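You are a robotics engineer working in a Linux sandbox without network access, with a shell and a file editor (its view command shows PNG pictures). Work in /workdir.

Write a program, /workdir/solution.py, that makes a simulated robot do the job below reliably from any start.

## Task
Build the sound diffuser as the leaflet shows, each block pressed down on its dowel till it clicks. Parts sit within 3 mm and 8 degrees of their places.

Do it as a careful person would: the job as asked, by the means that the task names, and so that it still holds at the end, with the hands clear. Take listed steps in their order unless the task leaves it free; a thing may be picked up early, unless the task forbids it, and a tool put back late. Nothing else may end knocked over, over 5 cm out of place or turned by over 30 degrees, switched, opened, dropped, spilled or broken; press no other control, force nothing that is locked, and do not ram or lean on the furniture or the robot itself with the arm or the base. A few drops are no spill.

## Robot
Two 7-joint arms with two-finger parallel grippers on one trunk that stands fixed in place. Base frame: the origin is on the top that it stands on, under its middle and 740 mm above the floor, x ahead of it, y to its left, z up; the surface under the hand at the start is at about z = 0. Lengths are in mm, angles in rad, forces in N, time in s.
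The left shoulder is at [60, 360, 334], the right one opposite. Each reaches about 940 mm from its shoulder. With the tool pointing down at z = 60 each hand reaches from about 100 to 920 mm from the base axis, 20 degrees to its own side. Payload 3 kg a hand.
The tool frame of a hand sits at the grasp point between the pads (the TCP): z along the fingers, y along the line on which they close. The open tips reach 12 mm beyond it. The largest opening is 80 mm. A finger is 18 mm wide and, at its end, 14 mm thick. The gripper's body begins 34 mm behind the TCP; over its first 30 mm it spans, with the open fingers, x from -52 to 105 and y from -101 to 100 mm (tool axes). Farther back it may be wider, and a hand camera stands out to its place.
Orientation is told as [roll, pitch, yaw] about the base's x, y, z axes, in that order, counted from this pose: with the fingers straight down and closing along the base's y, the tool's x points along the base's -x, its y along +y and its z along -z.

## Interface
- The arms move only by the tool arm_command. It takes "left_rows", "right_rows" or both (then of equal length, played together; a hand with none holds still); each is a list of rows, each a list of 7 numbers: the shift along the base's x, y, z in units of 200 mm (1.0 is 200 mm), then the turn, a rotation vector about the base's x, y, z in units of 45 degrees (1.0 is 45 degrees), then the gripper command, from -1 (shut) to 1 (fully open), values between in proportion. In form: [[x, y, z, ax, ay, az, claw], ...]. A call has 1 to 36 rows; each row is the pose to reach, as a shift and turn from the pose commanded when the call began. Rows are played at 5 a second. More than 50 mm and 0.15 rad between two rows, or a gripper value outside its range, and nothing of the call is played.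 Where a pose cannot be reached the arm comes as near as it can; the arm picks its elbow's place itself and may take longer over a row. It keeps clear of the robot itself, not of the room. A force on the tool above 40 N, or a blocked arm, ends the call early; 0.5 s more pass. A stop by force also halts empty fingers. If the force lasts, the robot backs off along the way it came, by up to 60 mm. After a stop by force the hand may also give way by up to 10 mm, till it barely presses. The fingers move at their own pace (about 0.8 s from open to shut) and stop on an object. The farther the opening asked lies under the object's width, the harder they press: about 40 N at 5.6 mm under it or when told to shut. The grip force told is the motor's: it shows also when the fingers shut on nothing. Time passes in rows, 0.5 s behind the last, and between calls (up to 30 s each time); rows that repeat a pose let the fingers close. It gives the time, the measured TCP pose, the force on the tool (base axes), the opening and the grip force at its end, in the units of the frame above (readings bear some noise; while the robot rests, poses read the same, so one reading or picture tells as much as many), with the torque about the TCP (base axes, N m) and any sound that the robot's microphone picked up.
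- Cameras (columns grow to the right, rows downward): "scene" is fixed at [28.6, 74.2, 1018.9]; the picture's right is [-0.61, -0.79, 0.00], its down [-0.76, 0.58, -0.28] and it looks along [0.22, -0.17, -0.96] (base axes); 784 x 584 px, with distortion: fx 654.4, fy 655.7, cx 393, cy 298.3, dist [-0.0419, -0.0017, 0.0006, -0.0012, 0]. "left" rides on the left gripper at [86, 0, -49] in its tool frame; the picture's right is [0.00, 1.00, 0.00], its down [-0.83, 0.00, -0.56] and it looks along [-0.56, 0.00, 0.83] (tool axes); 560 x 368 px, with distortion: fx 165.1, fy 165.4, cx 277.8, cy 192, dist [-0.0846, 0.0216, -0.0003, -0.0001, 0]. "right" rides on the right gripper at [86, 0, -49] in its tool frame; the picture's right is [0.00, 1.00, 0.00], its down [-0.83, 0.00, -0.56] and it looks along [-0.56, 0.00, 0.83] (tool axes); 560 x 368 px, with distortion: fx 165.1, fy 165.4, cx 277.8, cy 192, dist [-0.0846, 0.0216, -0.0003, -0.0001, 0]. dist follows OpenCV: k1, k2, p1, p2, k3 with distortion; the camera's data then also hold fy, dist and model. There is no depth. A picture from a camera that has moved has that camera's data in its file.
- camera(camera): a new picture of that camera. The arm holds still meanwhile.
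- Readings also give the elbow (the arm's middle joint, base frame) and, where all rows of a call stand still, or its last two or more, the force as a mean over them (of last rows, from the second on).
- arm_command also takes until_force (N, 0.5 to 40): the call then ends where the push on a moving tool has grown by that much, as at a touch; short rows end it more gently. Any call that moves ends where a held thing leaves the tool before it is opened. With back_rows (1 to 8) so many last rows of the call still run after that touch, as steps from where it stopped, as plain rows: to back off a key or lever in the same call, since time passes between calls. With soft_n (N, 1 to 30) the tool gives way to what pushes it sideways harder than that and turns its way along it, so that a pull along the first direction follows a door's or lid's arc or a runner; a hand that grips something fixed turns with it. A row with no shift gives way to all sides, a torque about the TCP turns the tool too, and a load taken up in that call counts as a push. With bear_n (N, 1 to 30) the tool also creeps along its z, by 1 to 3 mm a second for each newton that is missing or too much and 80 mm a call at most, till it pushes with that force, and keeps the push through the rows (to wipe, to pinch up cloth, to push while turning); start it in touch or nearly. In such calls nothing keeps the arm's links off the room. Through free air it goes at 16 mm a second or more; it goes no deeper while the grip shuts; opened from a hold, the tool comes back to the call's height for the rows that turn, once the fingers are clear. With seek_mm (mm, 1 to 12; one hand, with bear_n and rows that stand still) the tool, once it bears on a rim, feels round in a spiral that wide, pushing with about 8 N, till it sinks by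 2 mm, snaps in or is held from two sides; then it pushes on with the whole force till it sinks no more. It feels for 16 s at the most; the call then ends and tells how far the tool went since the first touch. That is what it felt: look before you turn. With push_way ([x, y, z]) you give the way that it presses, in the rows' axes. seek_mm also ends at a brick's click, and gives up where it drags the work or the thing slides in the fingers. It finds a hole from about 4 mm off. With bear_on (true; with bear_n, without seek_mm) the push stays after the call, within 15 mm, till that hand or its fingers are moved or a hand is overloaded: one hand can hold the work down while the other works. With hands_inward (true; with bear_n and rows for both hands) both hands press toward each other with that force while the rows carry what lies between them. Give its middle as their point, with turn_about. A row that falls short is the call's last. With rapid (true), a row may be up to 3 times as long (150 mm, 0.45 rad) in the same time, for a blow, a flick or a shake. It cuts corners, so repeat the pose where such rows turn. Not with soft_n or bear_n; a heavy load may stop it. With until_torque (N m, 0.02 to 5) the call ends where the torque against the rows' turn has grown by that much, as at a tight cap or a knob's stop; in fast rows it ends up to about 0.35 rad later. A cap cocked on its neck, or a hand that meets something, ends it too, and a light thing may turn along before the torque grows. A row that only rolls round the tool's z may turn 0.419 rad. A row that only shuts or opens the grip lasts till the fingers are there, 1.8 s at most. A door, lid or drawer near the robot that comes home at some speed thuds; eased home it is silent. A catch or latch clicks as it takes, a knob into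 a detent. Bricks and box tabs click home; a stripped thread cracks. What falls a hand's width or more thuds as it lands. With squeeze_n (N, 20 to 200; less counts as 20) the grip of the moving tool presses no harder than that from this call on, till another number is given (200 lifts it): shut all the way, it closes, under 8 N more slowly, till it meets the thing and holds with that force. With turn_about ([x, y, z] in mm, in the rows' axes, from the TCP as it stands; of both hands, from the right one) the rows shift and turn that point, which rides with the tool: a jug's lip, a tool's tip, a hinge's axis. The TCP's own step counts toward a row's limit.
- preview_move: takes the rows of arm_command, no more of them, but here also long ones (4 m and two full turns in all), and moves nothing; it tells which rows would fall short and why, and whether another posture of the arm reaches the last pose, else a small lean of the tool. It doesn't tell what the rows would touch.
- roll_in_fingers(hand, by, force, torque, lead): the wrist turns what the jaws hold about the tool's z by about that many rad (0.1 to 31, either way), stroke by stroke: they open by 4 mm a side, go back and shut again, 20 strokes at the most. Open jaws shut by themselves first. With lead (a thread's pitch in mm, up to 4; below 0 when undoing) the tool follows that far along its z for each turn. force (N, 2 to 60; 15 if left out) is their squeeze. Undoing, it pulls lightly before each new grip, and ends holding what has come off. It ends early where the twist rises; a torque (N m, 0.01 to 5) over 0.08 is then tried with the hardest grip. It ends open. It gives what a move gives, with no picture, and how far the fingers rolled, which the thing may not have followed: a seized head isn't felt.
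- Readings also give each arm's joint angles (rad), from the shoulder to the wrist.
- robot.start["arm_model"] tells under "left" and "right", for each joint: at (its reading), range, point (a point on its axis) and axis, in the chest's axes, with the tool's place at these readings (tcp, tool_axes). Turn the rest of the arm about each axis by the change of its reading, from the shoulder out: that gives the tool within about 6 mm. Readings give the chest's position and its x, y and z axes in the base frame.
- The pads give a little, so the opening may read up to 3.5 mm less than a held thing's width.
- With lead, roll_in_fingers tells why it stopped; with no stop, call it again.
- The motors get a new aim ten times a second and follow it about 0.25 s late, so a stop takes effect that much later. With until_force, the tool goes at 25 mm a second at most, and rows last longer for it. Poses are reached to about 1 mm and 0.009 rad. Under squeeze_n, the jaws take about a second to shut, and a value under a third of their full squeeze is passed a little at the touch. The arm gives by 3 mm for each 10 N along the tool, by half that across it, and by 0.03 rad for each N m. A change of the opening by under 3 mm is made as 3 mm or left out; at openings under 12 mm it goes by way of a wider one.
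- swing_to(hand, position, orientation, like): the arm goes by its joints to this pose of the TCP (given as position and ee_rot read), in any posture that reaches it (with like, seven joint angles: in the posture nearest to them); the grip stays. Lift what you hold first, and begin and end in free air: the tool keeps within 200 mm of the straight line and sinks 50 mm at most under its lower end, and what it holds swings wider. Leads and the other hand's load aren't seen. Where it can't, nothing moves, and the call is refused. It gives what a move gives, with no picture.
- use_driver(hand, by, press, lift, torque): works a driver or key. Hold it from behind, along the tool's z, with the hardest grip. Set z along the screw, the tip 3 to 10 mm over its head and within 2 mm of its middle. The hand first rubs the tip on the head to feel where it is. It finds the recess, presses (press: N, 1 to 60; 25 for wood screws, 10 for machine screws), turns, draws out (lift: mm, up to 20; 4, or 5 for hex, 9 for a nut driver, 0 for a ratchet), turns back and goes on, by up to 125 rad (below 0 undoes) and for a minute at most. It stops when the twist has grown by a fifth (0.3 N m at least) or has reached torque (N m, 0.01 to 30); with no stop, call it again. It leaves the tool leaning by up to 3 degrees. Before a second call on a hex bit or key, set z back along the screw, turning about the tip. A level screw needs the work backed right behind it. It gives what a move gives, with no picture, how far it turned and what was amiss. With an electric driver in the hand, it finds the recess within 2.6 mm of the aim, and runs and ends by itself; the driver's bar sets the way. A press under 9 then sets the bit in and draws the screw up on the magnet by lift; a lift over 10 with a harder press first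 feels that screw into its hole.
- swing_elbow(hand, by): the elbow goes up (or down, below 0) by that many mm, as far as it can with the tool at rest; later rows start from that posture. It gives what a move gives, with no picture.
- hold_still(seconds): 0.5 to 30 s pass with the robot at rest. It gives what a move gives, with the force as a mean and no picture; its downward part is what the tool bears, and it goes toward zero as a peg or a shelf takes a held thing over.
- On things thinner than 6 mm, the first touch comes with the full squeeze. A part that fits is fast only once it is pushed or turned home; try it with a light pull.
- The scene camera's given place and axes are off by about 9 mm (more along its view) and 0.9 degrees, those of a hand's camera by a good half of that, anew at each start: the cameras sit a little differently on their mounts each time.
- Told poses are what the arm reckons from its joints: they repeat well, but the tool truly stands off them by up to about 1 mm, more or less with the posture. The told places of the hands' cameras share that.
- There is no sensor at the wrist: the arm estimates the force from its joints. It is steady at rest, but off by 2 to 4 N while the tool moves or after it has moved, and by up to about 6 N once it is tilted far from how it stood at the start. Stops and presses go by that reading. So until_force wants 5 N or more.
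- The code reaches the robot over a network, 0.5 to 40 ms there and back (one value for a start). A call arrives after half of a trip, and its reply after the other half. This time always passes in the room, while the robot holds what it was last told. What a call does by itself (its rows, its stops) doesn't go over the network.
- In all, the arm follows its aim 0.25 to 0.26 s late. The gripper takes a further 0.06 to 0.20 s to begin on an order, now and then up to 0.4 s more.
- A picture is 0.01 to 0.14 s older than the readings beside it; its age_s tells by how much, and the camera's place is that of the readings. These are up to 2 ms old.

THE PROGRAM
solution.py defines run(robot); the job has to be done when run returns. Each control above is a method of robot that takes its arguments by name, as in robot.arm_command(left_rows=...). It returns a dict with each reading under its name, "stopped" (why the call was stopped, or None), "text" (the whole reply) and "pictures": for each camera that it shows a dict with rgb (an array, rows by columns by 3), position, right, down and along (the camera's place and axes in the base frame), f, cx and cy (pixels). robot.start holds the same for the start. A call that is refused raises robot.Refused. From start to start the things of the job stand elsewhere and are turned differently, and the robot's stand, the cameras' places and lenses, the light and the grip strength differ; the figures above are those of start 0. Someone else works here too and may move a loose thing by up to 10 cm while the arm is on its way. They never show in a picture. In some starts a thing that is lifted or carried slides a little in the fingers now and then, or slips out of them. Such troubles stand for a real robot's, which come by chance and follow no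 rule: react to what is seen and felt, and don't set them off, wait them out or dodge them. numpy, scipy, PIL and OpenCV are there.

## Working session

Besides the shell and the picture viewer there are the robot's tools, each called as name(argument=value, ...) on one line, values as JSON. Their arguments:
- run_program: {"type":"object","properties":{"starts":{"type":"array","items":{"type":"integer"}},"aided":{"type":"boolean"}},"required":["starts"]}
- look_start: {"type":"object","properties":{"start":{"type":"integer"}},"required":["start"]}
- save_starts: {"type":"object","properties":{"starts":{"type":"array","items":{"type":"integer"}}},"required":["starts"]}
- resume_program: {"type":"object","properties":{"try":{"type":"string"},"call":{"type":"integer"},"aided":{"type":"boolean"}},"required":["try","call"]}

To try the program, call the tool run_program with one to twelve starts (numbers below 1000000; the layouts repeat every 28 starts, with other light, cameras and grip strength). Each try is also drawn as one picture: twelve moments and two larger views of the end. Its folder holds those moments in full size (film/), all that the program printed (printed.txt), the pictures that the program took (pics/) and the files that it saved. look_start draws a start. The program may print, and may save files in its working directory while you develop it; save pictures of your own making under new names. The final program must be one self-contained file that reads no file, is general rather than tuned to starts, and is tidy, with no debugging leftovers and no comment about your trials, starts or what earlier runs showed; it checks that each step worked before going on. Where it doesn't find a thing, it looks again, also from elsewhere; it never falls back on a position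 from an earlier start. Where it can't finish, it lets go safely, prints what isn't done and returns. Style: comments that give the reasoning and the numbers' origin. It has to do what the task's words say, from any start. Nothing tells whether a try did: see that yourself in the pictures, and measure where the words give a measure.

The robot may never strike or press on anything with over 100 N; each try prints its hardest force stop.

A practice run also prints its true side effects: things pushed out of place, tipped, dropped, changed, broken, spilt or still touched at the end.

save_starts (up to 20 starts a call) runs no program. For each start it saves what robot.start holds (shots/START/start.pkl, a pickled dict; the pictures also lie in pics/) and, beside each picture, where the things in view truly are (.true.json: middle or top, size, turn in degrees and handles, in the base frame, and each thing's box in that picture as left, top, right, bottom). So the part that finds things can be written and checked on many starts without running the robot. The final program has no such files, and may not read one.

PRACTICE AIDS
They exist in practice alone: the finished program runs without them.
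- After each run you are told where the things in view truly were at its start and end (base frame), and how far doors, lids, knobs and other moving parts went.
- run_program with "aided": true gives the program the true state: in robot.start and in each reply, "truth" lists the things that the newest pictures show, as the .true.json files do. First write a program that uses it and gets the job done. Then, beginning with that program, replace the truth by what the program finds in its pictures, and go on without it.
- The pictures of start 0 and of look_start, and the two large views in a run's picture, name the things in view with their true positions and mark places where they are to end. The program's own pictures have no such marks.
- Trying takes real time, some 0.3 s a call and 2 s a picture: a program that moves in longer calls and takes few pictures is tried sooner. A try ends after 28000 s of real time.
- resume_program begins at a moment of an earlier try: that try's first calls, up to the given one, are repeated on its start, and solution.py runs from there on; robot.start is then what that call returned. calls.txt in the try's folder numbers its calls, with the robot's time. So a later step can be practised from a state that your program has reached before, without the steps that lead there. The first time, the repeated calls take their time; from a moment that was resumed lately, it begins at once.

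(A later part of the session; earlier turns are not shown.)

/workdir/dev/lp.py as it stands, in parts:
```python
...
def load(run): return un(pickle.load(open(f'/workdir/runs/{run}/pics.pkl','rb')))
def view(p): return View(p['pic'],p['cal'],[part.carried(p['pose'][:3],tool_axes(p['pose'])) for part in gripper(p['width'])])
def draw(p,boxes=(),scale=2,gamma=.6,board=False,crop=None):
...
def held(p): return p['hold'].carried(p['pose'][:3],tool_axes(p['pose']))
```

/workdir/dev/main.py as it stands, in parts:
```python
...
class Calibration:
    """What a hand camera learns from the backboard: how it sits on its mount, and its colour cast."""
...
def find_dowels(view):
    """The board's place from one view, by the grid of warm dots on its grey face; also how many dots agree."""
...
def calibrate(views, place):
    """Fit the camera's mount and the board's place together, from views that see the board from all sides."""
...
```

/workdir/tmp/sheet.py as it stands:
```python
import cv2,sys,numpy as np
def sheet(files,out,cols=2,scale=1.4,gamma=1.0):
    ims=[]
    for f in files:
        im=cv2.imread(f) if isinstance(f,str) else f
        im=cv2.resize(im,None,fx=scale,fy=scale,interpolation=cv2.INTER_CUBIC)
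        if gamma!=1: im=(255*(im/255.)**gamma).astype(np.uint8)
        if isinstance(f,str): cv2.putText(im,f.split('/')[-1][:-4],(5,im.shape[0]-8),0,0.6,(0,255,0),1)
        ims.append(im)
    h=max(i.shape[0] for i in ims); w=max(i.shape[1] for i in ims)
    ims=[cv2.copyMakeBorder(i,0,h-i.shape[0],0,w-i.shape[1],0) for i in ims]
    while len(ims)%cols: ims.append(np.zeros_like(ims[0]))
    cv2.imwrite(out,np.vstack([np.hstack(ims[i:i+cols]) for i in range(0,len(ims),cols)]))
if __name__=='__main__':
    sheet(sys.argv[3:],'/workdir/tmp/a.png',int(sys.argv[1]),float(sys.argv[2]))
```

```bash
cd /workdir/dev; cat > c2.py <<'E'
from lp import *
import main, copy
for r in sys.argv[1:]:
    P=load(r)
    print(r,[ (t['name'],np.round(t['centre'],1),t['yaw']) for t in P[0]['truth'] if 'board' in t['name']] if P[0]['truth'] else None)
    for a in ('right','left'):
        ps=[p for p in P[:14] if p['arm']==a]
        cal=Calibration(); 
        vs=[view({**p,'cal':cal}) for p in ps]
        fd=[find_dowels(v) for v in vs]
        for c,f in fd: print('   ',round(c,1),f*[1,1,57.3] if f is not None else None)
        count,place=max(fd[1:4],key=lambda f:f[0])
        _fit=main.fit
        def fit2(*a,**k):
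            r=_fit(*a,**k); print('     start',np.array(a[2])[:6],'->',r[0][:3]*[1,1,57.3],r[0][3:6],r[0][6:]*1000,'agree %.3f'%r[1]); return r
        main.fit=fit2
        print(a,calibrate(vs[1:],place))
        main.fit=_fit
E
python c2.py 018_start0 016_start0 018_start5
```

```text
018_start0 [('diffuser backboard', array([256., -71.,  17.]), -92.0)]
    17.8 [254. -74.  -2.]
    17.9 [252. -66.  -2.]
    15.8 [250. -70.  -2.]
    11.0 [238.   -22.    88.01]
    17.6 [252. -78.  -2.]
    17.6 [260. -78.  -2.]
    17.5 [252. -66.  -2.]
     start [257.06 -71.15  -0.03  -5.47   3.49   4.72] -> [256.29 -71.53  -2.47] [-6.46  7.46 -4.03] [ 2.76  5.57 -3.1 ] agree 0.575
     start [271.05 -71.64   3.11  -5.47   3.49   4.72] -> [270.53 -72.03 177.56] [-7.25  7.82 -4.52] [ 3.01  8.36 -2.67] agree 0.401
right [256.29 -71.53  -0.04]
    17.9 [248. -72.  -2.]
    17.9 [250. -70.  -2.]
    17.8 [256. -64.  -2.]
    17.9 [260. -66.  -2.]
    17.9 [256. -66.  -2.]
    17.9 [262. -68.  -2.]
    17.9 [252. -70.  -2.]
     start [257.05 -70.45  -0.03  -0.78   6.73  -2.1 ] -> [257.62 -68.7   -2.12] [-3.95  0.41  1.13] [-15.7   16.49  -4.72] agree 0.409
     start [271.04 -70.93   3.11  -0.78   6.73  -2.1 ] -> [270.71 -70.97 177.15] [ 1.24 11.32 -3.95] [13.78 -6.76 -0.71] agree 0.320
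left [257.62 -68.7   -0.04]
016_start0 [('diffuser backboard', array([256., -71.,  17.]), -92.0)]
    17.7 [254. -72.  -2.]
    17.9 [252. -66.  -2.]
    15.9 [250. -68.  -2.]
    11.0 [278.   -24.    86.01]
    17.6 [250. -78.  -2.]
    17.6 [260. -78.  -2.]
    17.4 [252. -66.  -2.]
     start [256.68 -71.1   -0.03  -5.89   2.37   6.37] -> [256.16 -71.09  -2.5 ] [-7.04  7.9  -3.97] [ 3.61  7.23 -2.54] agree 0.586
     start [270.67 -71.59   3.11  -5.89   2.37   6.37] -> [270.45 -71.66 177.55] [-7.5   8.31 -4.47] [ 3.85  9.55 -3.31] agree 0.412
right [256.16 -71.09  -0.04]
    17.9 [248. -72.  -2.]
    17.9 [252. -72.  -2.]
    17.9 [254. -64.  -2.]
    17.9 [260. -64.  -2.]
    17.9 [256. -66.  -2.]
    17.9 [262. -68.  -2.]
    17.9 [252. -70.  -2.]
     start [257.55 -70.32  -0.03   0.18   6.02   0.29] -> [256.79 -70.41  -2.33] [1.37 0.81 7.74] [-7.19 -3.59 -8.26] agree 0.602
     start [271.54 -70.81   3.11   0.18   6.02   0.29] -> [272.45 -70.18 177.86] [ 1.31  6.5  -0.32] [ 0.96  6.01 -6.1 ] agree 0.287
left [256.79 -70.41  -0.04]
018_start5 [('diffuser backboard', array([262., -62.,  17.]), -90.0)]
    17.9 [256. -74.   0.]
    17.9 [254. -70.   0.]
    16.9 [264. -70.   0.]
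    11.0 [252.    -2.   -90.01]
    17.8 [268. -72.   0.]
    17.7 [272. -60.   0.]
    17.8 [254. -70.   0.]
     start [261.88 -63.1    0.     6.28   5.93   5.93] -> [261.64 -63.57   0.21] [ 6.24  8.31 -1.43] [ 2.6   4.49 -4.65] agree 0.558
     start [275.88 -63.1   -3.14   6.28   5.93   5.93] -> [ 275.88  -63.46 -179.93] [ 5.93  8.29 -1.71] [ 1.75  4.43 -2.48] agree 0.377
right [261.64 -63.57   0.  ]
    16.7 [264. -46.   0.]
    17.5 [262. -58.   0.]
    17.9 [268. -64.   0.]
    17.8 [264. -66.   0.]
    17.1 [264. -62.   0.]
    17.0 [262. -64.   0.]
    17.5 [266. -60.   0.]
     start [262.63 -61.75   0.    -2.27  -0.63  -4.38] -> [262.95 -62.14   0.56] [-0.01 -2.2  -9.34] [ -8.32  -2.3  -15.17] agree 0.547
     start [276.63 -61.75  -3.14  -2.27  -0.63  -4.38] -> [ 277.33  -62.1  -179.63] [-0.44 -1.71 -9.31] [ -8.01  -1.45 -13.05] agree 0.377
left [262.95 -62.14   0.01]
```

```bash
cd /workdir/runs; sed -n 136,225p 018_start17/trace.txt | cut -c1-250; cat 018_start17/printed.txt | head -40
```

```text
  hold [-16.19   0.4   23.  ] pitch 32.03 score 0.74
  board [265.81 -49.4    1.66] True 0.0s
    234.1 r 2 [239.67 -49.17  61.41   3.17  -0.    -0.56]  err [-0.47 -0.73  1.79  0.25] F [-1.2  0.1  1.4] w 37.4  
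    236.4 r 9 [239.67 -49.17  39.41   3.17  -0.    -0.56] {'until_force': 12} err [-0.07  0.07  6.09  0.25] F [-0.1 -1.6  2.5] w 37.4 row 9 (right): the force on the tool changed by as much as was asked; the  
    238.3 r 7 [239.67 -49.17  29.41   3.17  -0.    -0.56] {'until_force': 26} err [ 0.93 -0.03 11.09  0.14] F [-0.5 -0.6  4.6] w 37.4 row 7 (right): the force on the tool changed by as much as was asked; the  
    240.0 r 5 [239.67 -49.17  29.41   3.17  -0.    -0.56] {'until_force': 34} err [ 1.23  0.07 10.99  0.19] F [-1.5 -1.2  3.7] w 37.4 row 5 (right): the force on the tool changed by as much as was asked; the  
    240.8 r 1 [239.67 -49.17  61.41   3.17  -0.    -0.56]  err [ 0.93 -0.73 -0.51  0.31] F [-1.6 -0.7 -0.1] w 37.4  
   pic 34 check_hold
  hold [-30.65   0.4    6.95] pitch 22.60 score 0.70
  board [265.9  -49.68   1.51] True 0.0s
    241.8 r 2 [245.36 -50.62  45.13   3.17  -0.    -0.39]  err [ 1.64 -0.28  0.17  0.23] F [-0.8 -0.2  1. ] w 37.4  
    243.1 r 9 [245.36 -50.62  23.13   3.17  -0.    -0.39] {'until_force': 12} err [ 0.74  0.22 18.67  0.23] F [-0.2 -0.2  2.2] w 37.4 row 4 (right): the force on the tool changed by as much as was asked; the  
    244.3 r 12 [245.36 -50.62  13.01   3.17  -0.    -0.39] {'until_force': 16} err [ 0.64  0.22 28.69  0.35] F [-0.4 -0.2  1.8] w 37.4 row 3 (right): the force on the tool changed by as much as was asked; the  
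    249.8 r 3 [245.36 -50.62  41.71   3.17  -0.    -0.39] {'bear_n': 16, 'seek_mm': 3, 'push_way': [0, 0, -1]} err [-0.16 -0.88  0.39 -0.15] F [ 0.9 -0.6 -0.8] w 37.4 row 3 (right): it sank and bears again, or is held from two sides; the com ['the ri
    250.5 r 1 [245.2  -51.5   45.13   3.17  -0.    -0.42]  err [ 0.2   0.2   0.07 -0.02] F [-0.3 -0.5 -0.7] w 37.4  
   pic 35 check_hold
  hold [-30.71   0.41   6.8 ] pitch 22.58 score 0.57
  board [265.9  -49.68   1.51] False 0.0s
  board [194.78  51.79  24.74] True 12.2s
TROUBLE the board is no longer where it was
    264.2 r 3 [245.2  -51.5  149.68   3.17  -0.    -0.42]  err [ 0.2   0.7  -0.38  0.22] F [-0.3 -0.2 -0.7] w 37.4  
    268.3 r 11 [472.44 227.12 148.92   2.62   0.    -0.26]  err [-0.94 -0.12 -0.82  0.09] F [-0.9 -1.1  0.4] w 37.4  
    272.6 r 19 [472.44 227.12  54.8    2.62   0.    -0.26] {'until_force': 10} err [-0.04  0.28 -0.    0.11] F [-1.1  0.  -0.2] w 37.4  
   pic 36 check_hold
  hold [-30.67   0.41   6.91] pitch 22.56 score 0.50
    273.7 r 2 [491.03 216.87  54.8    2.62  -0.    -0.39]  err [-0.83  0.53 -0.   -0.15] F [-1.  -1.9  0. ] w 37.4  
    277.7 r 23 [491.03 216.87  -0.89   2.62  -0.    -0.39] {'until_force': 10} err [-0.13  0.03 21.89 -0.12] F [-0.7 -1.7  2.6] w 37.4 row 17 (right): the force on the tool changed by as much as was asked; the 
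TROUBLE a pale block found no flat place to stand
    279.0 r 4 [491.03 216.87 149.55   2.62  -0.    -0.39]  err [ 0.27 -0.07 -0.35 -0.17] F [-0.6 -1.5 -0.8] w 37.4  
    282.2 r 7 [473.75 232.   148.92   3.14   0.    -0.26]  err [ 0.55 -0.3  -0.82 -0.29] F [0.  0.  1.1] w 37.4  
    286.5 r 19 [473.75 232.    54.8    3.14   0.    -0.26] {'until_force': 10} err [-0.25  0.2  -0.2  -0.32] F [ 0.3 -0.6  0.4] w 37.4  
   pic 37 check_hold
  hold [-30.56   0.39   7.24] pitch 22.61 score 0.58
    287.8 r 2 [494.99 232.4   54.8    3.14  -0.    -0.39]  err [-0.39  0.   -0.1   0.19] F [0.1 0.1 0.1] w 37.4  
    291.7 r 23 [494.99 232.4   -0.57   3.14  -0.    -0.39] {'until_force': 10} err [-0.29  0.4  21.57  0.19] F [-1.1 -0.3  2.1] w 37.4 row 17 (right): the force on the tool changed by as much as was asked; the 
TROUBLE a pale block found no flat place to stand
    293.1 r 4 [494.99 232.4  149.54   3.14  -0.    -0.39]  err [ 0.11  0.2  -0.34  0.01] F [-0.7 -0.1 -0.6] w 37.4  
    296.0 r 7 [472.44 236.88 148.99   3.67   0.    -0.26]  err [ 0.26 -0.38 -0.69 -0.27] F [-0.5  0.   0.1] w 37.4  
    300.3 r 19 [472.44 236.88  54.8    3.67   0.    -0.26] {'until_force': 10} err [ 0.06  0.12 -0.4  -0.16] F [-1.7 -0.7  0.2] w 37.4  
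   pic 38 check_hold
  hold [-30.6    0.39   7.13] pitch 22.66 score 0.60
    301.4 r 2 [490.63 247.84  54.8    3.67  -0.    -0.4 ]  err [-7.53 -5.14 -0.4  -0.35] F [-0.2  0.2 -0.1] w 37.4  ['right hand out of reach, approached as far as the arm can: row 2 (row 2: the arm is stretched; short by 9.0 mm and 0.052 rad)']
TROUBLE the right hand stopped on its way (out of reach)
    302.5 r 3 [483.1  242.7  149.34   3.66   0.    -0.35]  err [-0.4   0.7  -0.54  0.13] F [-0.6  0.7 -0.5] w 37.4  
    305.9 r 7 [473.75 280.   148.92   3.14   0.    -0.26]  err [-0.35  0.7   0.28  0.35] F [-1.4 -0.4  0.3] w 37.4  
    310.2 r 19 [473.75 280.    54.8    3.14   0.    -0.26] {'until_force': 10} err [-0.75  0.6   0.5   0.35] F [-0.3 -1.5  0.2] w 37.4  
   pic 39 check_hold
  hold [-30.62   0.39   7.11] pitch 22.71 score 0.72
    311.1 r 2 [494.99 280.4   54.8    3.14  -0.    -0.4 ]  err [-13.59  -1.     0.3    0.46] F [-0.9 -1.5 -0.2] w 37.4  ['right hand out of reach, approached as far as the arm can: row 1 (row 1: the arm is stretched; short by 3.0 mm and 0.017 rad)']
TROUBLE the right hand stopped on its way (out of reach)
    312.4 r 3 [481.4  279.4  149.21   3.15   0.    -0.31]  err [-0.8   0.   -0.11  0.07] F [-1.1 -1.2 -0.9] w 37.4  
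    315.8 r 7 [472.44 275.12 148.92   2.62   0.    -0.26]  err [ 0.16  0.08 -0.02 -0.14] F [-1.2 -0.2 -0.6] w 37.4  
    320.1 r 19 [472.44 275.12  54.8    2.62   0.    -0.26] {'until_force': 10} err [-0.24  0.28  0.3  -0.03] F [-1.1 -2.   0.6] w 37.4  
   pic 40 check_hold
  hold [-14.78   0.41  23.13] pitch 32.44 score 0.59
    322.1 r 3 [485.75 267.91  54.8    2.62  -0.    -0.57]  err [-1.05 -0.31 -1.1  -0.34] F [-1.3 -0.7 -1.3] w 37.4  
    326.1 r 16 [485.75 267.91  16.1    2.62  -0.    -0.57] {'until_force': 10} err [-0.45 -0.51  4.3  -0.31] F [-0.9 -1.7  2.7] w 37.4 row 16 (right): the force on the tool changed by as much as was asked; the 
    327.2 r 1 [485.75 267.91  20.35   2.62  -0.    -0.57]  err [-1.25  0.29 -0.15 -0.42] F [-0.8 -1.4  1.5] w 54.4  
    328.6 r 4 [485.75 267.91 150.52   2.62  -0.    -0.57]  err [-0.75 -0.51  0.38 -0.45] F [-1.1 -1.5 -0.3] w 54.4  
   pic 41 put_down
  follow pale [464.33 279.88   9.02] d [0.75 0.22 0.1 ] score 0.77 sure 2.5
    334.3 r 24 [347.23   0.   339.25   0.     0.     0.44]  err [-0.93 -0.1  -0.35 -0.05] F [ 0.4 -0.9  0.2] w 79.9  
   pic 42 look_from
    337.9 r 11 [322.03 185.47 304.54   1.05   0.     0.35]  err [-0.43 -0.87  0.06 -0.24] F [-1.   0.6  0.6] w 79.9  
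   pic 43 look_from
    340.0 r 7 [170.   136.18 276.81   1.57   0.     0.17]  err [-0.6  -0.98 -0.01  0.06] F [-1.8 -0.6  0.3] w 79.9  
   pic 44 look_from
  board [194.78  51.79  24.74] False 0.1s
  board [267.14 -49.5    1.17] True 27.9s
STOCK True 3 35s d(360,-326,52)0.74/2.3 d(361,270,52)0.69/3.1 d(360,120,53)0.68/4.3 d(361,-402,51)0.63/1.9 d(360,194,53)0.57/4.0 r(285,-327,39)0.86/2.3 r(285,120,40)0.75/4.4 r(360,-251,39)0.74/2.4 r(285,-402,39)0.62/1.6 h(285,195,28)0.78/3.8 h(285,27
    376.0 r 23 [ 486.27 -623.29  149.68    0.      0.      0.44]  err [-0.27 -0.31  0.22 -0.23] F [-0.7  0.   0.5] w 79.9  
   pic 45 look_from
  follow pale [ 425.95 -447.23   20.98] d [11.91 16.76  0.05] score 0.28 sure 0.3
MOVE right pale [ 414.04 -463.99   20.92] [ 413.88 -474.15   33.3     1.56    0.     -0.61] 54.0 -> None [ 458.19 -414.72   22.66   -1.05    0.      0.96] cost 10.2 cpu 100
    383.5 r 17 [ 413.88 -474.15  155.66    1.56    0.     -0.61]  err [-0.48 -0.05 -0.26 -0.31] F [-1.  -3.4  0.4] w 54.0  
   pic 46 pick
  follow pale [ 422.62 -454.84   20.91] d [ 8.58  9.15 -0.01] score 0.33 sure 1.1
TROUBLE a pale block is no longer where it was
    388.0 r 17 [ 397.23 -330.    309.25    0.      0.      0.44]  err [-0.43 -0.8   0.35  0.05] F [0.  0.2 0.6] w 79.9  
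   pic 47 look_from
    391.0 r 11 [347.23   0.   339.25   0.     0.     0.44]  err [-0.63 -0.2   0.95  0.24] F [-0.4 -1.1  0.1] w 79.9  
   pic 48 look_from
    394.0 r 11 [322.03 185.47 304.54   1.05   0.     0.35]  err [-0.13 -0.57 -0.84  0.03] F [-0.8  0.   1.2] w 79.9  
   pic 49 look_from
    396.1 r 7 [170.   136.18 276.81   1.57   0.     0.17]  err [-0.3  -0.38  0.39  0.1 ] F [-0.7 -0.5  0.9] w 79.9  
   pic 50 look_from
  board [267.38 -49.37   1.2 ] True 0.1s
STOCK True 4 8s d(360,-400,51)0.68/3.1 d(361,270,52)0.68/3.1 d(360,119,54)0.65/4.5 d(359,-325,52)0.62/3.3 d(555,-347,51)0.60/0.5 r(285,-324,40)0.79/3.1 r(360,-249,40)0.76/3.2 r(285,120,41)0.69/4.2 r(284,-400,39)0.67/2.5 h(286,270,28)0.78/3.3 h(285,19
MOVE right pale [466.05 277.53  13.85] [466.05 277.53  26.25   2.62  -0.     0.  ] 54.0 -> 2 [332.86 -48.    44.9    1.59   0.    -0.  ] cost 5.3 cpu 110
    409.6 r 11 [466.05 277.53 147.     2.62  -0.     0.  ]  err [-0.95 -0.13  1.6  -0.1 ] F [-1.1 -0.9  0.9] w 54.0  
the board is no longer where it was; looking again
a pale block found no flat place to stand; looking again
a pale block found no flat place to stand; looking again
the right hand stopped on its way (out of reach); looking again
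the right hand stopped on its way (out of reach); looking again
a pale block is no longer where it was; looking again
the hand met something on its way down to a honey block; looking again
Done: every block has clicked onto its dowel.
```

```bash
cd /workdir/runs; sed -n 100,137p 018_start17/trace.txt | cut -c1-250; grep -n "hold\|MOVE\|BIAS" 018_start17/trace.txt | cut -c1-170 | head -80
```

```text
   pic 26 _let
  BIAS right pale tilt -0.01 kin [-1.62 -0.29 -0.11] pic [-1.49 -0.72 -0.17] 0.61
    200.6 r 1 [255.36  32.7   44.17   1.58  -0.    -0.01]  err [-0.26 -0.1   0.23  0.07] F [-0.9 -1.3  0.2] w 41.4  
    201.7 r 3 [255.36  32.7  147.09   1.58  -0.    -0.01]  err [-0.26  0.4  -0.39  0.07] F [-0.1  0.3  0.3] w 42.5  
   pic 27 insert
  board [268.58 -48.34   0.9 ] True 0.1s
  seated 10 True 0.68
MOVE right pale [131.48 236.91  14.07] [140.43 233.04  26.37   2.73  -0.    -0.26] 54.0 -> 17 [226.84 -49.    44.8    3.16   0.    -0.26] cost 8.2 cpu 43
    206.7 r 12 [140.43 233.04 148.92   2.73  -0.    -0.26]  err [-0.73 -0.64 -0.62  0.43] F [-1.3 -0.9 -0.9] w 54.4  
   pic 28 pick
  follow pale [131.38 236.61  14.  ] d [-0.1  -0.3  -0.07] score 0.65 sure 2.5
    207.6 r 1 [140.37 232.85 148.92   2.75  -0.    -0.26]  err [-0.37 -0.65 -0.32  0.01] F [-0.9 -1.3 -0.6] w 54.4  
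    212.1 r 20 [140.37 232.85  50.42   2.75  -0.    -0.26] {'until_force': 10} err [-0.57 -0.55 -0.22  0.01] F [-0.5 -0.8  1.3] w 54.4  
   pic 29 pick
  follow pale [130.72 235.92  13.79] d [-0.65 -0.69 -0.21] score 0.50 sure 2.5
    213.0 r 1 [139.71 232.12  50.42   2.74  -0.    -0.26]  err [0.19 0.28 0.08 0.24] F [-0.5 -0.7  1.4] w 54.4  
    214.5 r 5 [139.71 232.12  26.09   2.74  -0.    -0.26] {'until_force': 10} err [0.09 0.08 0.21 0.24] F [-0.2 -1.3  0.8] w 54.4  
   pic 30 pick
  follow pale [131.25 235.47  13.53] d [ 0.52 -0.45 -0.26] score 0.49 sure 2.5
    216.1 r 1 [139.71 232.12  26.09   2.74  -0.    -0.26]  err [0.09 0.08 0.41 0.21] F [ 0.  -1.3  1. ] w 37.4  
    219.6 r 13 [226.84 -49.   159.8    3.16   0.    -0.26]  err [-0.14 -0.2  -0.1   0.03] F [-1.4  0.4 -0.1] w 37.4  
   pic 31 check_hold
  hold [-5.46  0.4  14.88] pitch 15.04 score 0.60
  board [269.55 -49.06   1.03] True 0.1s
    220.5 r 1 [227.19 -49.42 159.8    3.16  -0.    -0.26]  err [-0.19  0.52 -0.   -0.1 ] F [-1.3 -0.3  0. ] w 37.4  
    224.8 r 19 [227.19 -49.42  66.45   3.16  -0.    -0.26] {'until_force': 10} err [ 0.71 -0.48 -0.25 -0.22] F [-0.8 -0.1  0.6] w 37.4  
   pic 32 check_hold
  hold [-9.15  0.38 18.02] pitch 17.18 score 0.58
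  board [267.99 -48.99   1.16] True 0.0s
    225.8 r 1 [230.56 -49.36  65.01   3.16  -0.    -0.3 ]  err [-0.36 -0.04 -0.21  0.12] F [-1.4 -0.2  0.6] w 37.4  
    227.3 r 9 [230.56 -49.36  43.01   3.16  -0.    -0.3 ] {'until_force': 12} err [-0.06 -0.34 14.19  0.16] F [-0.4  0.   0.4] w 37.4 row 5 (right): the force on the tool changed by as much as was asked; the  
    228.8 r 10 [230.56 -49.36  33.1    3.16  -0.    -0.3 ] {'until_force': 16} err [-0.26  0.06 18.1   0.16] F [-0.5 -0.6  2.1] w 37.4 row 5 (right): the force on the tool changed by as much as was asked; the  
    230.3 r 8 [230.56 -49.36  33.11   3.16  -0.    -0.3 ] {'until_force': 26} err [ 0.44  0.36 17.09  0.33] F [-1.  -1.7  1.2] w 37.4 row 5 (right): the force on the tool changed by as much as was asked; the  
    232.2 r 7 [230.56 -49.36  33.14   3.16  -0.    -0.3 ] {'until_force': 34} err [ 0.54 -0.14 11.96  0.52] F [-2.  -0.6  1.3] w 37.7 row 7 (right): the force on the tool changed by as much as was asked; the  
    233.0 r 1 [230.56 -49.36  65.01   3.16  -0.    -0.3 ]  err [ 0.04 -0.04  0.99 -0.05] F [-1.2 -0.2 -0.5] w 37.4  
   pic 33 check_hold
  hold [-16.19   0.4   23.  ] pitch 32.03 score 0.74
  board [265.81 -49.4    1.66] True 0.0s
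38:MOVE left pale [ 209.71 -250.26   15.02] [ 209.71 -250.26   27.42   -3.07    0.      0.  ] 54.0 -> 9 [ 292.2  -135.73   44.9    -3.16    0.      0.  ] cost 4.4 cpu 37
52:   pic 17 check_hold
53:  hold [ 2.22  0.16 10.54] pitch 0.52 score 0.87
57:   pic 18 check_hold
58:  hold [ 2.49 -0.04 10.11] pitch 0.60 score 0.85
66:  BIAS left pale tilt -0.01 kin [0.54 0.18 1.44] pic [0.69 0.19 1.27] 0.33
75:MOVE right pale [225.69 175.83  15.55] [225.69 175.83  27.95   0.     0.    -0.  ] 54.0 -> 10 [254.84  30.47  44.9    1.58   0.     0.  ] cost 4.4 cpu 40
89:   pic 24 check_hold
90:  hold [ 1.66  0.58 11.64] pitch 0.45 score 0.79
94:   pic 25 check_hold
95:  hold [ 1.48  0.75 11.57] pitch 0.53 score 0.82
101:  BIAS right pale tilt -0.01 kin [-1.62 -0.29 -0.11] pic [-1.49 -0.72 -0.17] 0.61
107:MOVE right pale [131.48 236.91  14.07] [140.43 233.04  26.37   2.73  -0.    -0.26] 54.0 -> 17 [226.84 -49.    44.8    3.16   0.    -0.26] cost 8.2 cpu 43
121:   pic 31 check_hold
122:  hold [-5.46  0.4  14.88] pitch 15.04 score 0.60
126:   pic 32 check_hold
127:  hold [-9.15  0.38 18.02] pitch 17.18 score 0.58
135:   pic 33 check_hold
136:  hold [-16.19   0.4   23.  ] pitch 32.03 score 0.74
143:   pic 34 check_hold
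144:  hold [-30.65   0.4    6.95] pitch 22.60 score 0.70
151:   pic 35 check_hold
152:  hold [-30.71   0.41   6.8 ] pitch 22.58 score 0.57
159:   pic 36 check_hold
160:  hold [-30.67   0.41   6.91] pitch 22.56 score 0.50
167:   pic 37 check_hold
168:  hold [-30.56   0.39   7.24] pitch 22.61 score 0.58
175:   pic 38 check_hold
176:  hold [-30.6    0.39   7.13] pitch 22.66 score 0.60
182:   pic 39 check_hold
183:  hold [-30.62   0.39   7.11] pitch 22.71 score 0.72
189:   pic 40 check_hold
190:  hold [-14.78   0.41  23.13] pitch 32.44 score 0.59
209:MOVE right pale [ 414.04 -463.99   20.92] [ 413.88 -474.15   33.3     1.56    0.     -0.61] 54.0 -> None [ 458.19 -414.72   22.66   -1.05    0.      0.96] cost 10.2 c
224:MOVE right pale [466.05 277.53  13.85] [466.05 277.53  26.25   2.62  -0.     0.  ] 54.0 -> 2 [332.86 -48.    44.9    1.59   0.    -0.  ] cost 5.3 cpu 110
238:   pic 54 check_hold
239:  hold [-0.23  0.27 13.78] pitch -0.05 score 0.69
243:   pic 55 check_hold
244:  hold [-0.37  0.46 14.51] pitch 1.18 score 0.80
250:  BIAS right pale tilt -0.02 kin [-0.39 -0.72  0.7 ] pic [-0.27 -0.76  0.18] 0.56
259:MOVE left red [ 285.25 -324.94   40.46] [ 285.26 -324.94   77.86   -3.07    0.     -0.  ] 54.0 -> None [464.   280.    74.9   -0.52   0.     0.  ] cost 4.4 cpu 113
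274:   pic 61 check_hold
275:  hold [ 1.05 -0.41 36.11] pitch 0.24 score 0.71
282:MOVE left pale [ 209.89 -325.2    15.19] [ 210.64 -325.16   27.49   -3.09    0.     -0.26] 46.0 -> 17 [216.21 -50.58  44.8   -3.12   0.    -0.26] cost 11.6 cpu 115
296:   pic 66 check_hold
297:  hold [ 2.77  0.1  10.28] pitch 15.00 score 0.71
301:   pic 67 check_hold
302:  hold [ 3.21  0.06 10.01] pitch 15.12 score 0.81
308:  BIAS left pale tilt -0.26 kin [-0.87 -0.5  -0.6 ] pic [-0.64 -0.56 -1.09] 0.59
320:MOVE right honey [117.78 136.57  20.22] [117.78 136.57  33.12   4.28  -0.    -0.  ] 54.0 -> None [116.   136.    31.9    3.67   0.     0.  ] cost 2.7 cpu 129
336:   pic 74 check_hold
337:  hold [-0.58  1.13 13.8 ] pitch 0.22 score 0.81
344:MOVE right honey [115.36 137.32  19.06] [129.7  145.38  31.57   3.65   0.    -0.52] 54.0 -> None [  80.51 -128.     41.45    0.      0.      1.05] cost 7.0 cpu 133
360:   pic 79 check_hold
361:  hold [-10.76   0.41  16.57] pitch 27.08 score 0.67
368:MOVE right honey [285.67 194.97  29.6 ] [285.67 194.97  48.5    1.54   0.    -0.  ] 54.0 -> 0 [327.9   29.61  63.9    1.59   0.     0.  ] cost 2.2 cpu 135
393:MOVE left honey [ 285.2  -249.77   28.61] [ 285.2  -249.77   47.51   -3.07   -0.      0.  ] 54.0 -> 4 [ 331.89 -127.13   63.9    -3.12    0.      0.  ] cost 2.7 cpu 1
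407:   pic 90 check_hold
408:  hold [ 0.07 -0.07 18.09] pitch 0.24 score 0.89
412:   pic 91 check_hold
413:  hold [ 0.45  0.16 18.03] pitch 0.47 score 0.87
419:  BIAS left honey tilt -0.01 kin [ 0.91  0.56 -0.57] pic [ 0.69  0.42 -0.87] 0.87
426:MOVE left honey [  64.84 -127.53   25.8 ] [  64.84 -127.53   44.7    -4.71    0.      0.  ] 54.0 -> 18 [212.54 -89.06  63.9   -4.69   0.     0.  ] cost 2.8 cpu 150
440:   pic 97 check_hold
441:  hold [ 0.25  0.06 17.95] pitch -0.03 score 0.82
445:   pic 98 check_hold
446:  hold [ 0.59 -0.19 17.84] pitch -0.08 score 0.82
452:  BIAS left honey tilt 0.00 kin [ 0.17  0.1  -0.96] pic [-0.34 -0.11 -1.14] 0.78
462:MOVE right honey [285.65 270.16  27.81] [276.66 270.46  52.71  -0.03   0.    -0.  ] 54.0 -> 0 [327.58  20.97  69.9    1.59   0.     0.  ] cost 6.9 cpu 152
476:   pic 104 check_hold
477:  hold [-9.05  0.13 23.79] pitch 0.13 score 0.74
481:   pic 105 check_hold
482:  hold [-8.82  0.21 23.68] pitch 0.15 score 0.74
487:  BIAS right honey tilt -0.00 kin [ 0.01 -0.51 -0.35] pic [-0.18 -0.6  -0.32] 0.73
493:MOVE right honey [285.56 194.81  28.91] [284.81 194.82  53.71   3.11  -0.     0.26] 46.0 -> 16 [209.29 -11.45  69.8    3.16   0.     0.26] cost 10.4 cpu 155
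507:   pic 111 check_hold
508:  hold [-5.95  0.52 25.19] pitch -14.74 score 0.82
512:   pic 112 check_hold
513:  hold [-5.99  0.67 25.07] pitch -14.62 score 0.92
519:  BIAS right honey tilt 0.26 kin [-0.76  0.11  1.27] pic [-0.77  0.03  0.7 ] 0.85
```

```bash
cd /workdir/runs; sed -n 366,392p 018_start17/trace.txt | cut -c1-330; echo; sed -n 128,180p 018_start2/trace.txt | cut -c1-230
```

```text
   pic 80 put_down
  follow honey [  64.87 -127.9    23.42] d [-3.11 -0.22 -0.04] score 0.68 sure 1.3
MOVE right honey [285.67 194.97  29.6 ] [285.67 194.97  48.5    1.54   0.    -0.  ] 54.0 -> 0 [327.9   29.61  63.9    1.59   0.     0.  ] cost 2.2 cpu 135
    624.4 r 17 [285.67 194.97 147.     1.54   0.    -0.  ]  err [-0.37  1.13  0.3  -0.04] F [-1.3 -0.2  1.2] w 54.4  
   pic 81 pick
  follow honey [286.11 195.93  29.54] d [ 0.44  0.96 -0.07] score 0.81 sure 4.0
    625.4 r 1 [286.11 195.93 147.     1.54  -0.    -0.  ]  err [-0.31  0.47 -0.4  -0.04] F [-0.9  0.2  0.8] w 54.4  
    629.0 r 15 [286.11 195.93  76.54   1.54  -0.    -0.  ] {'until_force': 10} err [-0.21  0.27 -0.14 -0.04] F [-1.4 -0.2  1.6] w 54.4  
   pic 82 pick
  follow honey [284.78 196.1   29.28] d [-1.33  0.16 -0.25] score 0.76 sure 4.0
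    629.8 r 1 [284.78 196.09  76.54   1.54  -0.    -0.  ]  err [-0.28  0.11  0.16 -0.19] F [-1.2  0.   0.3] w 54.4  
    631.1 r 6 [284.78 196.09  48.18   1.54  -0.    -0.  ] {'until_force': 10} err [ 0.12  1.11 21.02 -0.19] F [-0.9 -0.1  0.9] w 54.4 row 4 (right): the force on the tool changed by as much as was asked; the  
TROUBLE the hand met something on its way down to a honey block
    632.0 r 2 [284.78 196.09 147.     1.54  -0.    -0.  ]  err [-0.78  0.81  0.2  -0.19] F [-0.8 -1.2 -0.1] w 54.4  
    637.2 r 17 [ 397.23 -330.    309.25    0.      0.      0.44]  err [0.17 1.1  0.05 0.14] F [-1.   0.  -0.1] w 79.9  
   pic 83 look_from
    640.8 r 11 [347.23   0.   339.25   0.     0.     0.44]  err [0.37 0.1  0.25 0.1 ] F [-1.8 -0.9  0. ] w 79.9  
   pic 84 look_from
    643.8 r 11 [322.03 185.47 304.54   1.05   0.     0.35]  err [ 0.37  0.03 -0.24  0.09] F [-0.5 -0.2  0.9] w 79.9  
   pic 85 look_from
    645.9 r 7 [170.   136.18 276.81   1.57   0.     0.17]  err [0.   0.12 0.09 0.03] F [-0.9  0.   0.9] w 79.9  
   pic 86 look_from
  board [264.74 -50.55   1.22] True 0.1s
STOCK True 4 7s d(360,120,53)0.74/4.5 d(360,-400,52)0.70/3.1 d(361,196,52)0.66/1.6 d(360,270,51)0.63/3.1 d(359,-325,52)0.59/3.3 r(284,-400,40)0.80/2.9 r(360,-250,41)0.78/3.2 r(463,281,36)0.74/2.9 r(285,119,41)0.73/4.6 h(285,194,28)0.77/4.0 h(285,270,27)0.77/3.1 h(64,-127,25)0.75/1.8 h(285,-249,28)0.74/2.9 h(209,-400,27)0.73/1.5
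    661.6 r 21 [ 420.  -560.   400.    -0.5    0.     0. ]  err [ 0.1   1.4   0.   -0.23] F [-1.7 -0.6  1. ] w 79.9  
   swing right [ 0.45 -0.4  -2.03  1.67  0.    1.3   0.  ] [ 0.42 -0.42 -1.98  1.68 -0.03  1.3   0.02] None
   swing left [-0.51 -0.46  0.    2.36 -0.    1.24 -0.01] [-0.52 -0.46  0.01  2.36  0.    1.24 -0.01] None

    233.5 r 3 [230.48  83.66  46.88   1.6   -0.    -0.39] {'bear_n': 16, 'seek_mm': 3, 'push_way': [0, 0, -1]} err [ 0.62 -0.36 -1.58  0.3 ] F [2.9 0.2 3.9] w 37.3 row 3 (right): it sank and bears again, or is held from two sides;
   pic 30 _let
  BIAS right pale tilt -0.37 kin [  0.68  -0.25 -11.02] pic [  0.68  -0.26 -11.03] 0.49
    234.6 r 1 [231.1   83.3   45.3    1.6    0.    -0.37]  err [-0.1  -0.2  -0.1  -0.04] F [2.3 0.1 1.8] w 42.4  
    235.8 r 3 [231.1   83.3  149.46   1.6    0.    -0.37]  err [ 0.2  -0.8   0.54 -0.22] F [0.2 0.2 0.6] w 42.4  
   pic 31 insert
  board [244.85  29.68   2.03] True 0.0s
  seated 10 True 0.34
    243.2 r 25 [ 420.  -560.   400.    -0.5    0.     0. ]  err [-0.4  -0.4   0.4  -0.06] F [1.1 0.9 1.6] w 80.0  
   swing right [ 0.76 -0.4  -2.33  1.57  0.    1.3   0.  ] [ 0.77 -0.39 -2.35  1.58  0.01  1.29 -0.  ] None
   swing left [-0.51 -0.46  0.    2.36  0.    1.24 -0.01] [-0.53 -0.46  0.02  2.36  0.01  1.24 -0.01] None
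MOVE left pale [ 210.   -224.63   15.3 ] [ 201.01 -225.02   27.7     0.04    0.     -0.  ] 46.0 -> 2 [301.31  31.68  44.9    0.04   0.     0.  ] cost 11.4 cpu 43
    260.9 l 24 [ 201.01 -225.02  147.      0.04    0.     -0.  ]  err [ 0.39 -0.78  1.5   0.06] F [-0.4  0.  -1.2] w 46.0  
   pic 32 pick
  follow pale [ 211.17 -223.98   15.28] d [ 1.18  0.66 -0.02] score 0.84 sure 4.7
    262.4 l 1 [ 202.18 -224.4   147.      0.05    0.      0.  ]  err [ 0.22 -0.7   0.4  -0.19] F [-0.8 -0.9  1.2] w 46.0  
    267.0 l 20 [ 202.18 -224.4    49.78    0.05    0.      0.  ] {'until_force': 10} err [-0.18 -0.3   0.12 -0.13] F [0.5 0.  1.6] w 46.0  
   pic 33 pick
  follow pale [ 211.85 -224.21   15.39] d [ 0.67 -0.23  0.11] score 0.67 sure 4.7
    267.8 l 1 [ 202.86 -224.61   49.78    0.04    0.      0.  ]  err [ 0.24 -0.09  0.22 -0.02] F [-0.2 -0.6  2.3] w 46.0  
    269.3 l 5 [ 202.86 -224.61   27.79    0.04    0.      0.  ] {'until_force': 10} err [ 0.04 -0.59  0.11  0.04] F [ 1.2 -0.5  1.5] w 46.0  
   pic 34 pick
  follow pale [ 212.42 -224.23   15.77] d [ 0.57 -0.03  0.38] score 0.70 sure 4.7
    271.0 l 1 [ 202.86 -224.61   27.79    0.04    0.      0.  ]  err [ 0.04 -0.69  0.21  0.04] F [ 1.  -0.8  1.6] w 37.3  
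    274.1 l 12 [301.31  31.68 159.9    0.04   0.     0.  ]  err [-0.71 -0.08  0.   -0.14] F [ 0.8 -0.9  0.1] w 37.2  
   pic 35 check_hold
  hold [-9.38 -0.21 12.08] pitch 0.02 score 0.86
  board [244.85  29.68   2.03] False 0.0s
  board [246.02  18.08   2.71] True 19.1s
TROUBLE the board is no longer where it was
    298.5 l 19 [ 120.5  -156.21  159.59   -2.09    0.      0.  ]  err [-0.2  -0.09  0.11 -0.09] F [0.2 0.2 0.9] w 37.2  
    303.2 l 21 [ 120.5  -156.21   54.9    -2.09    0.      0.  ] {'until_force': 10} err [-0.2  -0.09  0.2   0.08] F [-0.3 -1.   1.5] w 37.2  
   pic 36 check_hold
  hold [-9.13 -0.04 12.21] pitch 0.05 score 0.83
    304.1 l 1 [ 120.61 -156.11   54.9    -2.09   -0.     -0.  ]  err [-0.41 -0.09  0.3   0.07] F [-0.3 -0.8  1.5] w 37.2  
    307.5 l 16 [ 120.61 -156.11   16.7    -2.09   -0.     -0.  ] {'until_force': 10} err [ 0.39 -0.89  8.3   0.07] F [-0.1  0.3  1. ] w 37.2 row 14 (left): the force on the tool changed by as much as was asked; the  
    308.4 l 1 [ 120.61 -156.11   24.96   -2.09   -0.     -0.  ]  err [ 0.39 -0.89  0.04  0.07] F [0.  0.3 0.5] w 54.2  
    309.7 l 4 [ 120.61 -156.11  147.02   -2.09   -0.     -0.  ]  err [ 0.09  0.41 -0.72  0.07] F [-0.1 -0.8 -1.2] w 54.2  
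   pic 37 put_down
  follow pale [ 115.01 -162.13   12.78] d [-1.37  2.8  -0.05] score 0.77 sure 4.7
    315.5 l 24 [397.23 330.   309.25   0.     0.     0.44]  err [-0.93  0.5   0.55  0.01] F [-1.3 -2.7  2.5] w 80.0  
   pic 38 look_from
    318.3 l 11 [347.23   0.   339.25   0.     0.     0.44]  err [-0.83 -0.5   0.05 -0.33] F [ 0.2 -1.   0.2] w 80.0  
   pic 39 look_from
    321.1 l 11 [ 322.03 -185.47  304.54   -1.05    0.      0.35]  err [ 0.27 -0.13 -0.44  0.01] F [-0.7 -0.6  1.3] w 80.0  
   pic 40 look_from
    323.3 l 7 [ 170.   -136.18  276.81   -1.57    0.      0.17]  err [-1.   -0.32 -0.31 -0.21] F [ 0.9  0.6 -0.4] w 80.0  
   pic 41 look_from
  board [245.96  18.37   2.7 ] True 0.1s
STOCK True 4 11s d(358,221,54)0.76/3.3 d(360,-224,52)0.74/3.9 d(360,-299,51)0.67/3.0 d(359,296,54)0.54/3.3 d(360,371,53)0.53/3.2 r(285,-224,39)0.85/3.9 r(360,-148,40)0.77/4.2 r(285,-299,39)0.75/3.2 r(284,220,42)0.62/3.2 h(209,221,
   swing right [-1.84  0.4   0.27  1.46  0.    1.3   0.  ] [-1.78  0.4   0.2   1.46  0.02  1.3  -0.01] None
MOVE left pale [ 114.69 -162.56   10.32] [ 114.69 -162.56   22.72   -2.09   -0.     -0.  ] 54.0 -> 17 [194.52  15.94  44.9   -1.52   0.    -0.  ] cost 6.0 cpu 76
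    343.0 l 7 [ 114.69 -162.56  147.     -2.09   -0.     -0.  ]  err [ 0.81 -0.04  0.3  -0.05] F [ 0.2 -0.1  0.6] w 54.0  
```

```bash
cd /workdir/runs; sed -n 76,130p 018_start2/trace.txt | cut -c1-260
```

```text
  follow pale [ 43.36 222.41  13.7 ] d [-0.45 -1.15 -0.12] score 0.70 sure 2.4
    157.1 r 1 [ 41.8  212.79 148.92   1.41   0.    -0.26]  err [ 0.1   0.11 -0.32  0.11] F [ 0.4 -0.5  0.7] w 54.0  
    161.6 r 20 [ 41.8  212.79  50.12   1.41   0.    -0.26] {'until_force': 10} err [ 0.2  -0.09 -0.32  0.22] F [1.7 0.1 0.5] w 54.0  
   pic 22 pick
  follow pale [ 43.52 223.31  13.32] d [ 0.16  0.9  -0.38] score 0.62 sure 2.4
    162.4 r 1 [ 41.9  213.69  50.12   1.4    0.    -0.26]  err [ 0.5   0.11 -0.22  0.47] F [ 1.2 -0.6  0.1] w 54.0  
    164.0 r 5 [ 41.9  213.69  25.62   1.4    0.    -0.26] {'until_force': 10} err [ 0.1  -0.69 -0.72  0.47] F [1.9 0.4 0.5] w 54.0  
   pic 23 pick
  follow pale [ 43.7  223.86  12.82] d [ 0.19  0.55 -0.49] score 0.66 sure 2.4
    165.5 r 1 [ 41.9  213.69  25.62   1.4    0.    -0.26]  err [-0.   -0.69 -0.22  0.1 ] F [ 2.4 -0.7  0.4] w 37.3  
    168.3 r 11 [234.47 109.68 159.8    1.58   0.    -0.26]  err [ 0.63 -0.88 -0.1   0.13] F [ 0.5 -1.2  0.6] w 37.3  
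   pic 24 check_hold
  hold [-11.39   0.     0.44] pitch 19.85 score 0.61
  board [247.16  40.04   0.32] True 0.1s
    169.2 r 1 [234.29 107.11 159.8    1.58  -0.    -0.35]  err [ 0.01 -0.71  0.4   0.36] F [ 1.   1.6 -0.7] w 37.3  
    174.1 r 22 [234.29 107.11  50.05   1.58  -0.    -0.35] {'until_force': 10} err [ 0.81 -0.01  0.15  0.49] F [0.9 1.4 1.8] w 37.3  
   pic 25 check_hold
  hold [-11.17   0.01   1.02] pitch 19.88 score 0.41
  board [246.97  40.56   0.1 ] True 0.0s
    175.0 r 1 [234.36 107.69  47.65   1.57  -0.    -0.35]  err [ 0.44 -0.29 -0.05  0.25] F [1.9 1.1 2.1] w 37.3  
    176.2 r 9 [234.36 107.69  25.65   1.57  -0.    -0.35] {'until_force': 12} err [ 0.24 -0.09 21.25  0.25] F [1.1 1.2 3.1] w 37.3 row 3 (right): the force on the tool changed by as much as was asked; the  
    176.9 r 1 [234.36 107.69  47.65   1.57  -0.    -0.35]  err [ 0.44 -0.19  0.25  0.25] F [1.2 1.3 2.2] w 37.3  
   pic 26 check_hold
  hold [-11.11   0.01   1.17] pitch 19.99 score 0.46
  board [247.1   40.63   0.16] True 0.0s
    177.7 r 1 [233.86 108.32  47.8    1.57  -0.    -0.35]  err [ 0.74 -1.12 -0.5   0.2 ] F [1.3 0.7 2. ] w 37.3  
    179.0 r 9 [233.86 108.32  25.8    1.57  -0.    -0.35] {'until_force': 12} err [ 0.64 -0.92 21.1   0.2 ] F [1.8 0.4 2.7] w 37.3 row 4 (right): the force on the tool changed by as much as was asked; the  
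    180.4 r 13 [233.86 108.32  15.94   1.57  -0.    -0.35] {'until_force': 16} err [ 0.64 -1.12 30.86  0.16] F [1.3 1.2 3.7] w 37.3 row 4 (right): the force on the tool changed by as much as was asked; the  
    186.1 r 3 [233.86 108.32  46.82   1.57  -0.    -0.35] {'bear_n': 16, 'seek_mm': 3, 'push_way': [0, 0, -1]} err [ 0.04 -5.02  0.08 -0.34] F [ 1.6 -0.6  4.8] w 37.3 row 3 (right): it sank and bears again, or is held from two sides; the com ['the right tool w
    186.8 r 1 [233.9  103.3   47.8    1.57  -0.    -0.36]  err [ 0.  -0.2 -0.5  0. ] F [1.6 0.  0.5] w 37.3  
   pic 27 check_hold
  hold [-25.56   0.01  10.82] pitch 22.03 score 0.56
  board [245.24  35.61   0.17] True 0.0s
    187.7 r 1 [232.6   85.02  50.94   1.57  -0.    -0.38]  err [0.7  1.78 0.46 0.17] F [3.  4.1 0.5] w 37.3  
    189.1 r 9 [232.6   85.02  28.94   1.57  -0.    -0.38] {'until_force': 12} err [ 0.5   0.88 19.46  0.17] F [1.6 0.7 1.9] w 37.3 row 4 (right): the force on the tool changed by as much as was asked; the  
    190.4 r 12 [232.6   85.02  18.96   1.57  -0.    -0.38] {'until_force': 16} err [ 0.4   0.48 29.34  0.17] F [2.3 0.8 1.5] w 37.3 row 4 (right): the force on the tool changed by as much as was asked; the  
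    200.5 r 3 [232.6   85.02  48.3    1.57  -0.    -0.38] {'bear_n': 16, 'seek_mm': 3, 'push_way': [0, 0, -1]} err [-0.3  -0.92 -1.4   0.71] F [ 0.4 -0.4  0.8] w 37.3 row 3 (right): it sank and bears again, or is held from two sides; the com ['the right tool w
    201.2 r 1 [232.3   84.1   50.94   1.59   0.    -0.38]  err [ 0.2   0.1   0.06 -0.02] F [ 0.6 -0.1  0.6] w 37.3  
   pic 28 check_hold
  hold [-25.35   0.03  11.31] pitch 22.17 score 0.60
  board [245.26  34.84   1.52] True 0.0s
    202.2 r 1 [232.03  85.31  51.41   1.6   -0.    -0.39]  err [ 0.57 -0.71 -0.41 -0.2 ] F [ 0.8 -3.3 -0.6] w 37.3  
    203.5 r 9 [232.03  85.31  29.41   1.6   -0.    -0.39] {'until_force': 12} err [ 0.67 -0.41 19.29 -0.2 ] F [ 1.9 -1.9  1.1] w 37.3 row 4 (right): the force on the tool changed by as much as was asked; the  
    204.9 r 12 [232.03  85.31  19.39   1.6   -0.    -0.39] {'until_force': 16} err [ 0.37 -0.61 29.11 -0.13] F [ 1.9 -3.6  1.7] w 37.3 row 4 (right): the force on the tool changed by as much as was asked; the  
    221.8 r 3 [232.03  85.31  48.48   1.6   -0.    -0.39] {'bear_n': 16, 'seek_mm': 3, 'push_way': [0, 0, -1]} err [-1.93 -1.91 -2.38 -1.58] F [-1.2 -2.3  7. ] w 37.3  ['the right tool went since the first touch: [-2.1, -1.4, -2.3]']
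    222.5 r 1 [230.1   83.4   51.41   1.57   0.    -0.39]  err [ 0.9  -0.6  -2.11  0.76] F [ 2.5 -0.8  0.3] w 37.3  
   pic 29 check_hold
  hold [-25.16   0.07  11.78] pitch 22.28 score 0.62
  board [245.11  33.78   1.6 ] True 0.0s
    223.4 r 1 [230.48  83.66  51.86   1.6   -0.    -0.39]  err [ 0.72 -0.86 -2.06  0.83] F [ 1.4 -0.5  0.1] w 37.3  
    224.9 r 9 [230.48  83.66  29.86   1.6   -0.    -0.39] {'until_force': 12} err [ 0.92 -0.86 17.14  0.82] F [ 1.5 -1.8  2.7] w 37.3 row 5 (right): the force on the tool changed by as much as was asked; the  
    226.2 r 11 [230.48  83.66  19.86   1.6   -0.    -0.39] {'until_force': 16} err [ 0.72 -1.16 27.14  0.82] F [ 0.6 -2.1  3.4] w 37.3 row 4 (right): the force on the tool changed by as much as was asked; the  
    233.5 r 3 [230.48  83.66  46.88   1.6   -0.    -0.39] {'bear_n': 16, 'seek_mm': 3, 'push_way': [0, 0, -1]} err [ 0.62 -0.36 -1.58  0.3 ] F [2.9 0.2 3.9] w 37.3 row 3 (right): it sank and bears again, or is held from two sides; the com ['the right tool went
   pic 30 _let
  BIAS right pale tilt -0.37 kin [  0.68  -0.25 -11.02] pic [  0.68  -0.26 -11.03] 0.49
```

```bash
cd /workdir/dev; cat > t1.py <<'E'
from lp import *
P=load('018_start17')
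ims=[draw(P[i],[b for b in P[i]['blocks'] if b.kind=='honey'],2,crop=(130,60,430,300)) for i in (81,82)]
ims+=[draw(P[i],[held(P[i])],2,crop=(130,60,430,300),board=True) for i in (32,33,34,35)]
sheet(ims,'/workdir/tmp/a.png',3,1)
for i in (81,82,83): print([(t['name'],np.round(t['centre'],1),t['yaw']) for t in P[i]['truth'] if abs(t['centre'][0]-285)<30 and abs(t['centre'][1]-195)<100])
E
python t1.py
```

```text
[('honey wooden block', array([285., 270.,  29.]), -92.0), ('honey wooden block', array([285., 195.,  29.]), -92.0), ('red wooden block', array([285., 120.,  42.]), -93.0)]
[('honey wooden block', array([285., 270.,  29.]), -92.0), ('honey wooden block', array([285., 195.,  29.]), -92.0), ('red wooden block', array([285., 120.,  42.]), -93.0)]
[('honey wooden block', array([285., 270.,  29.]), -92.0), ('honey wooden block', array([285., 195.,  29.]), -92.0), ('red wooden block', array([285., 120.,  42.]), -93.0)]
```

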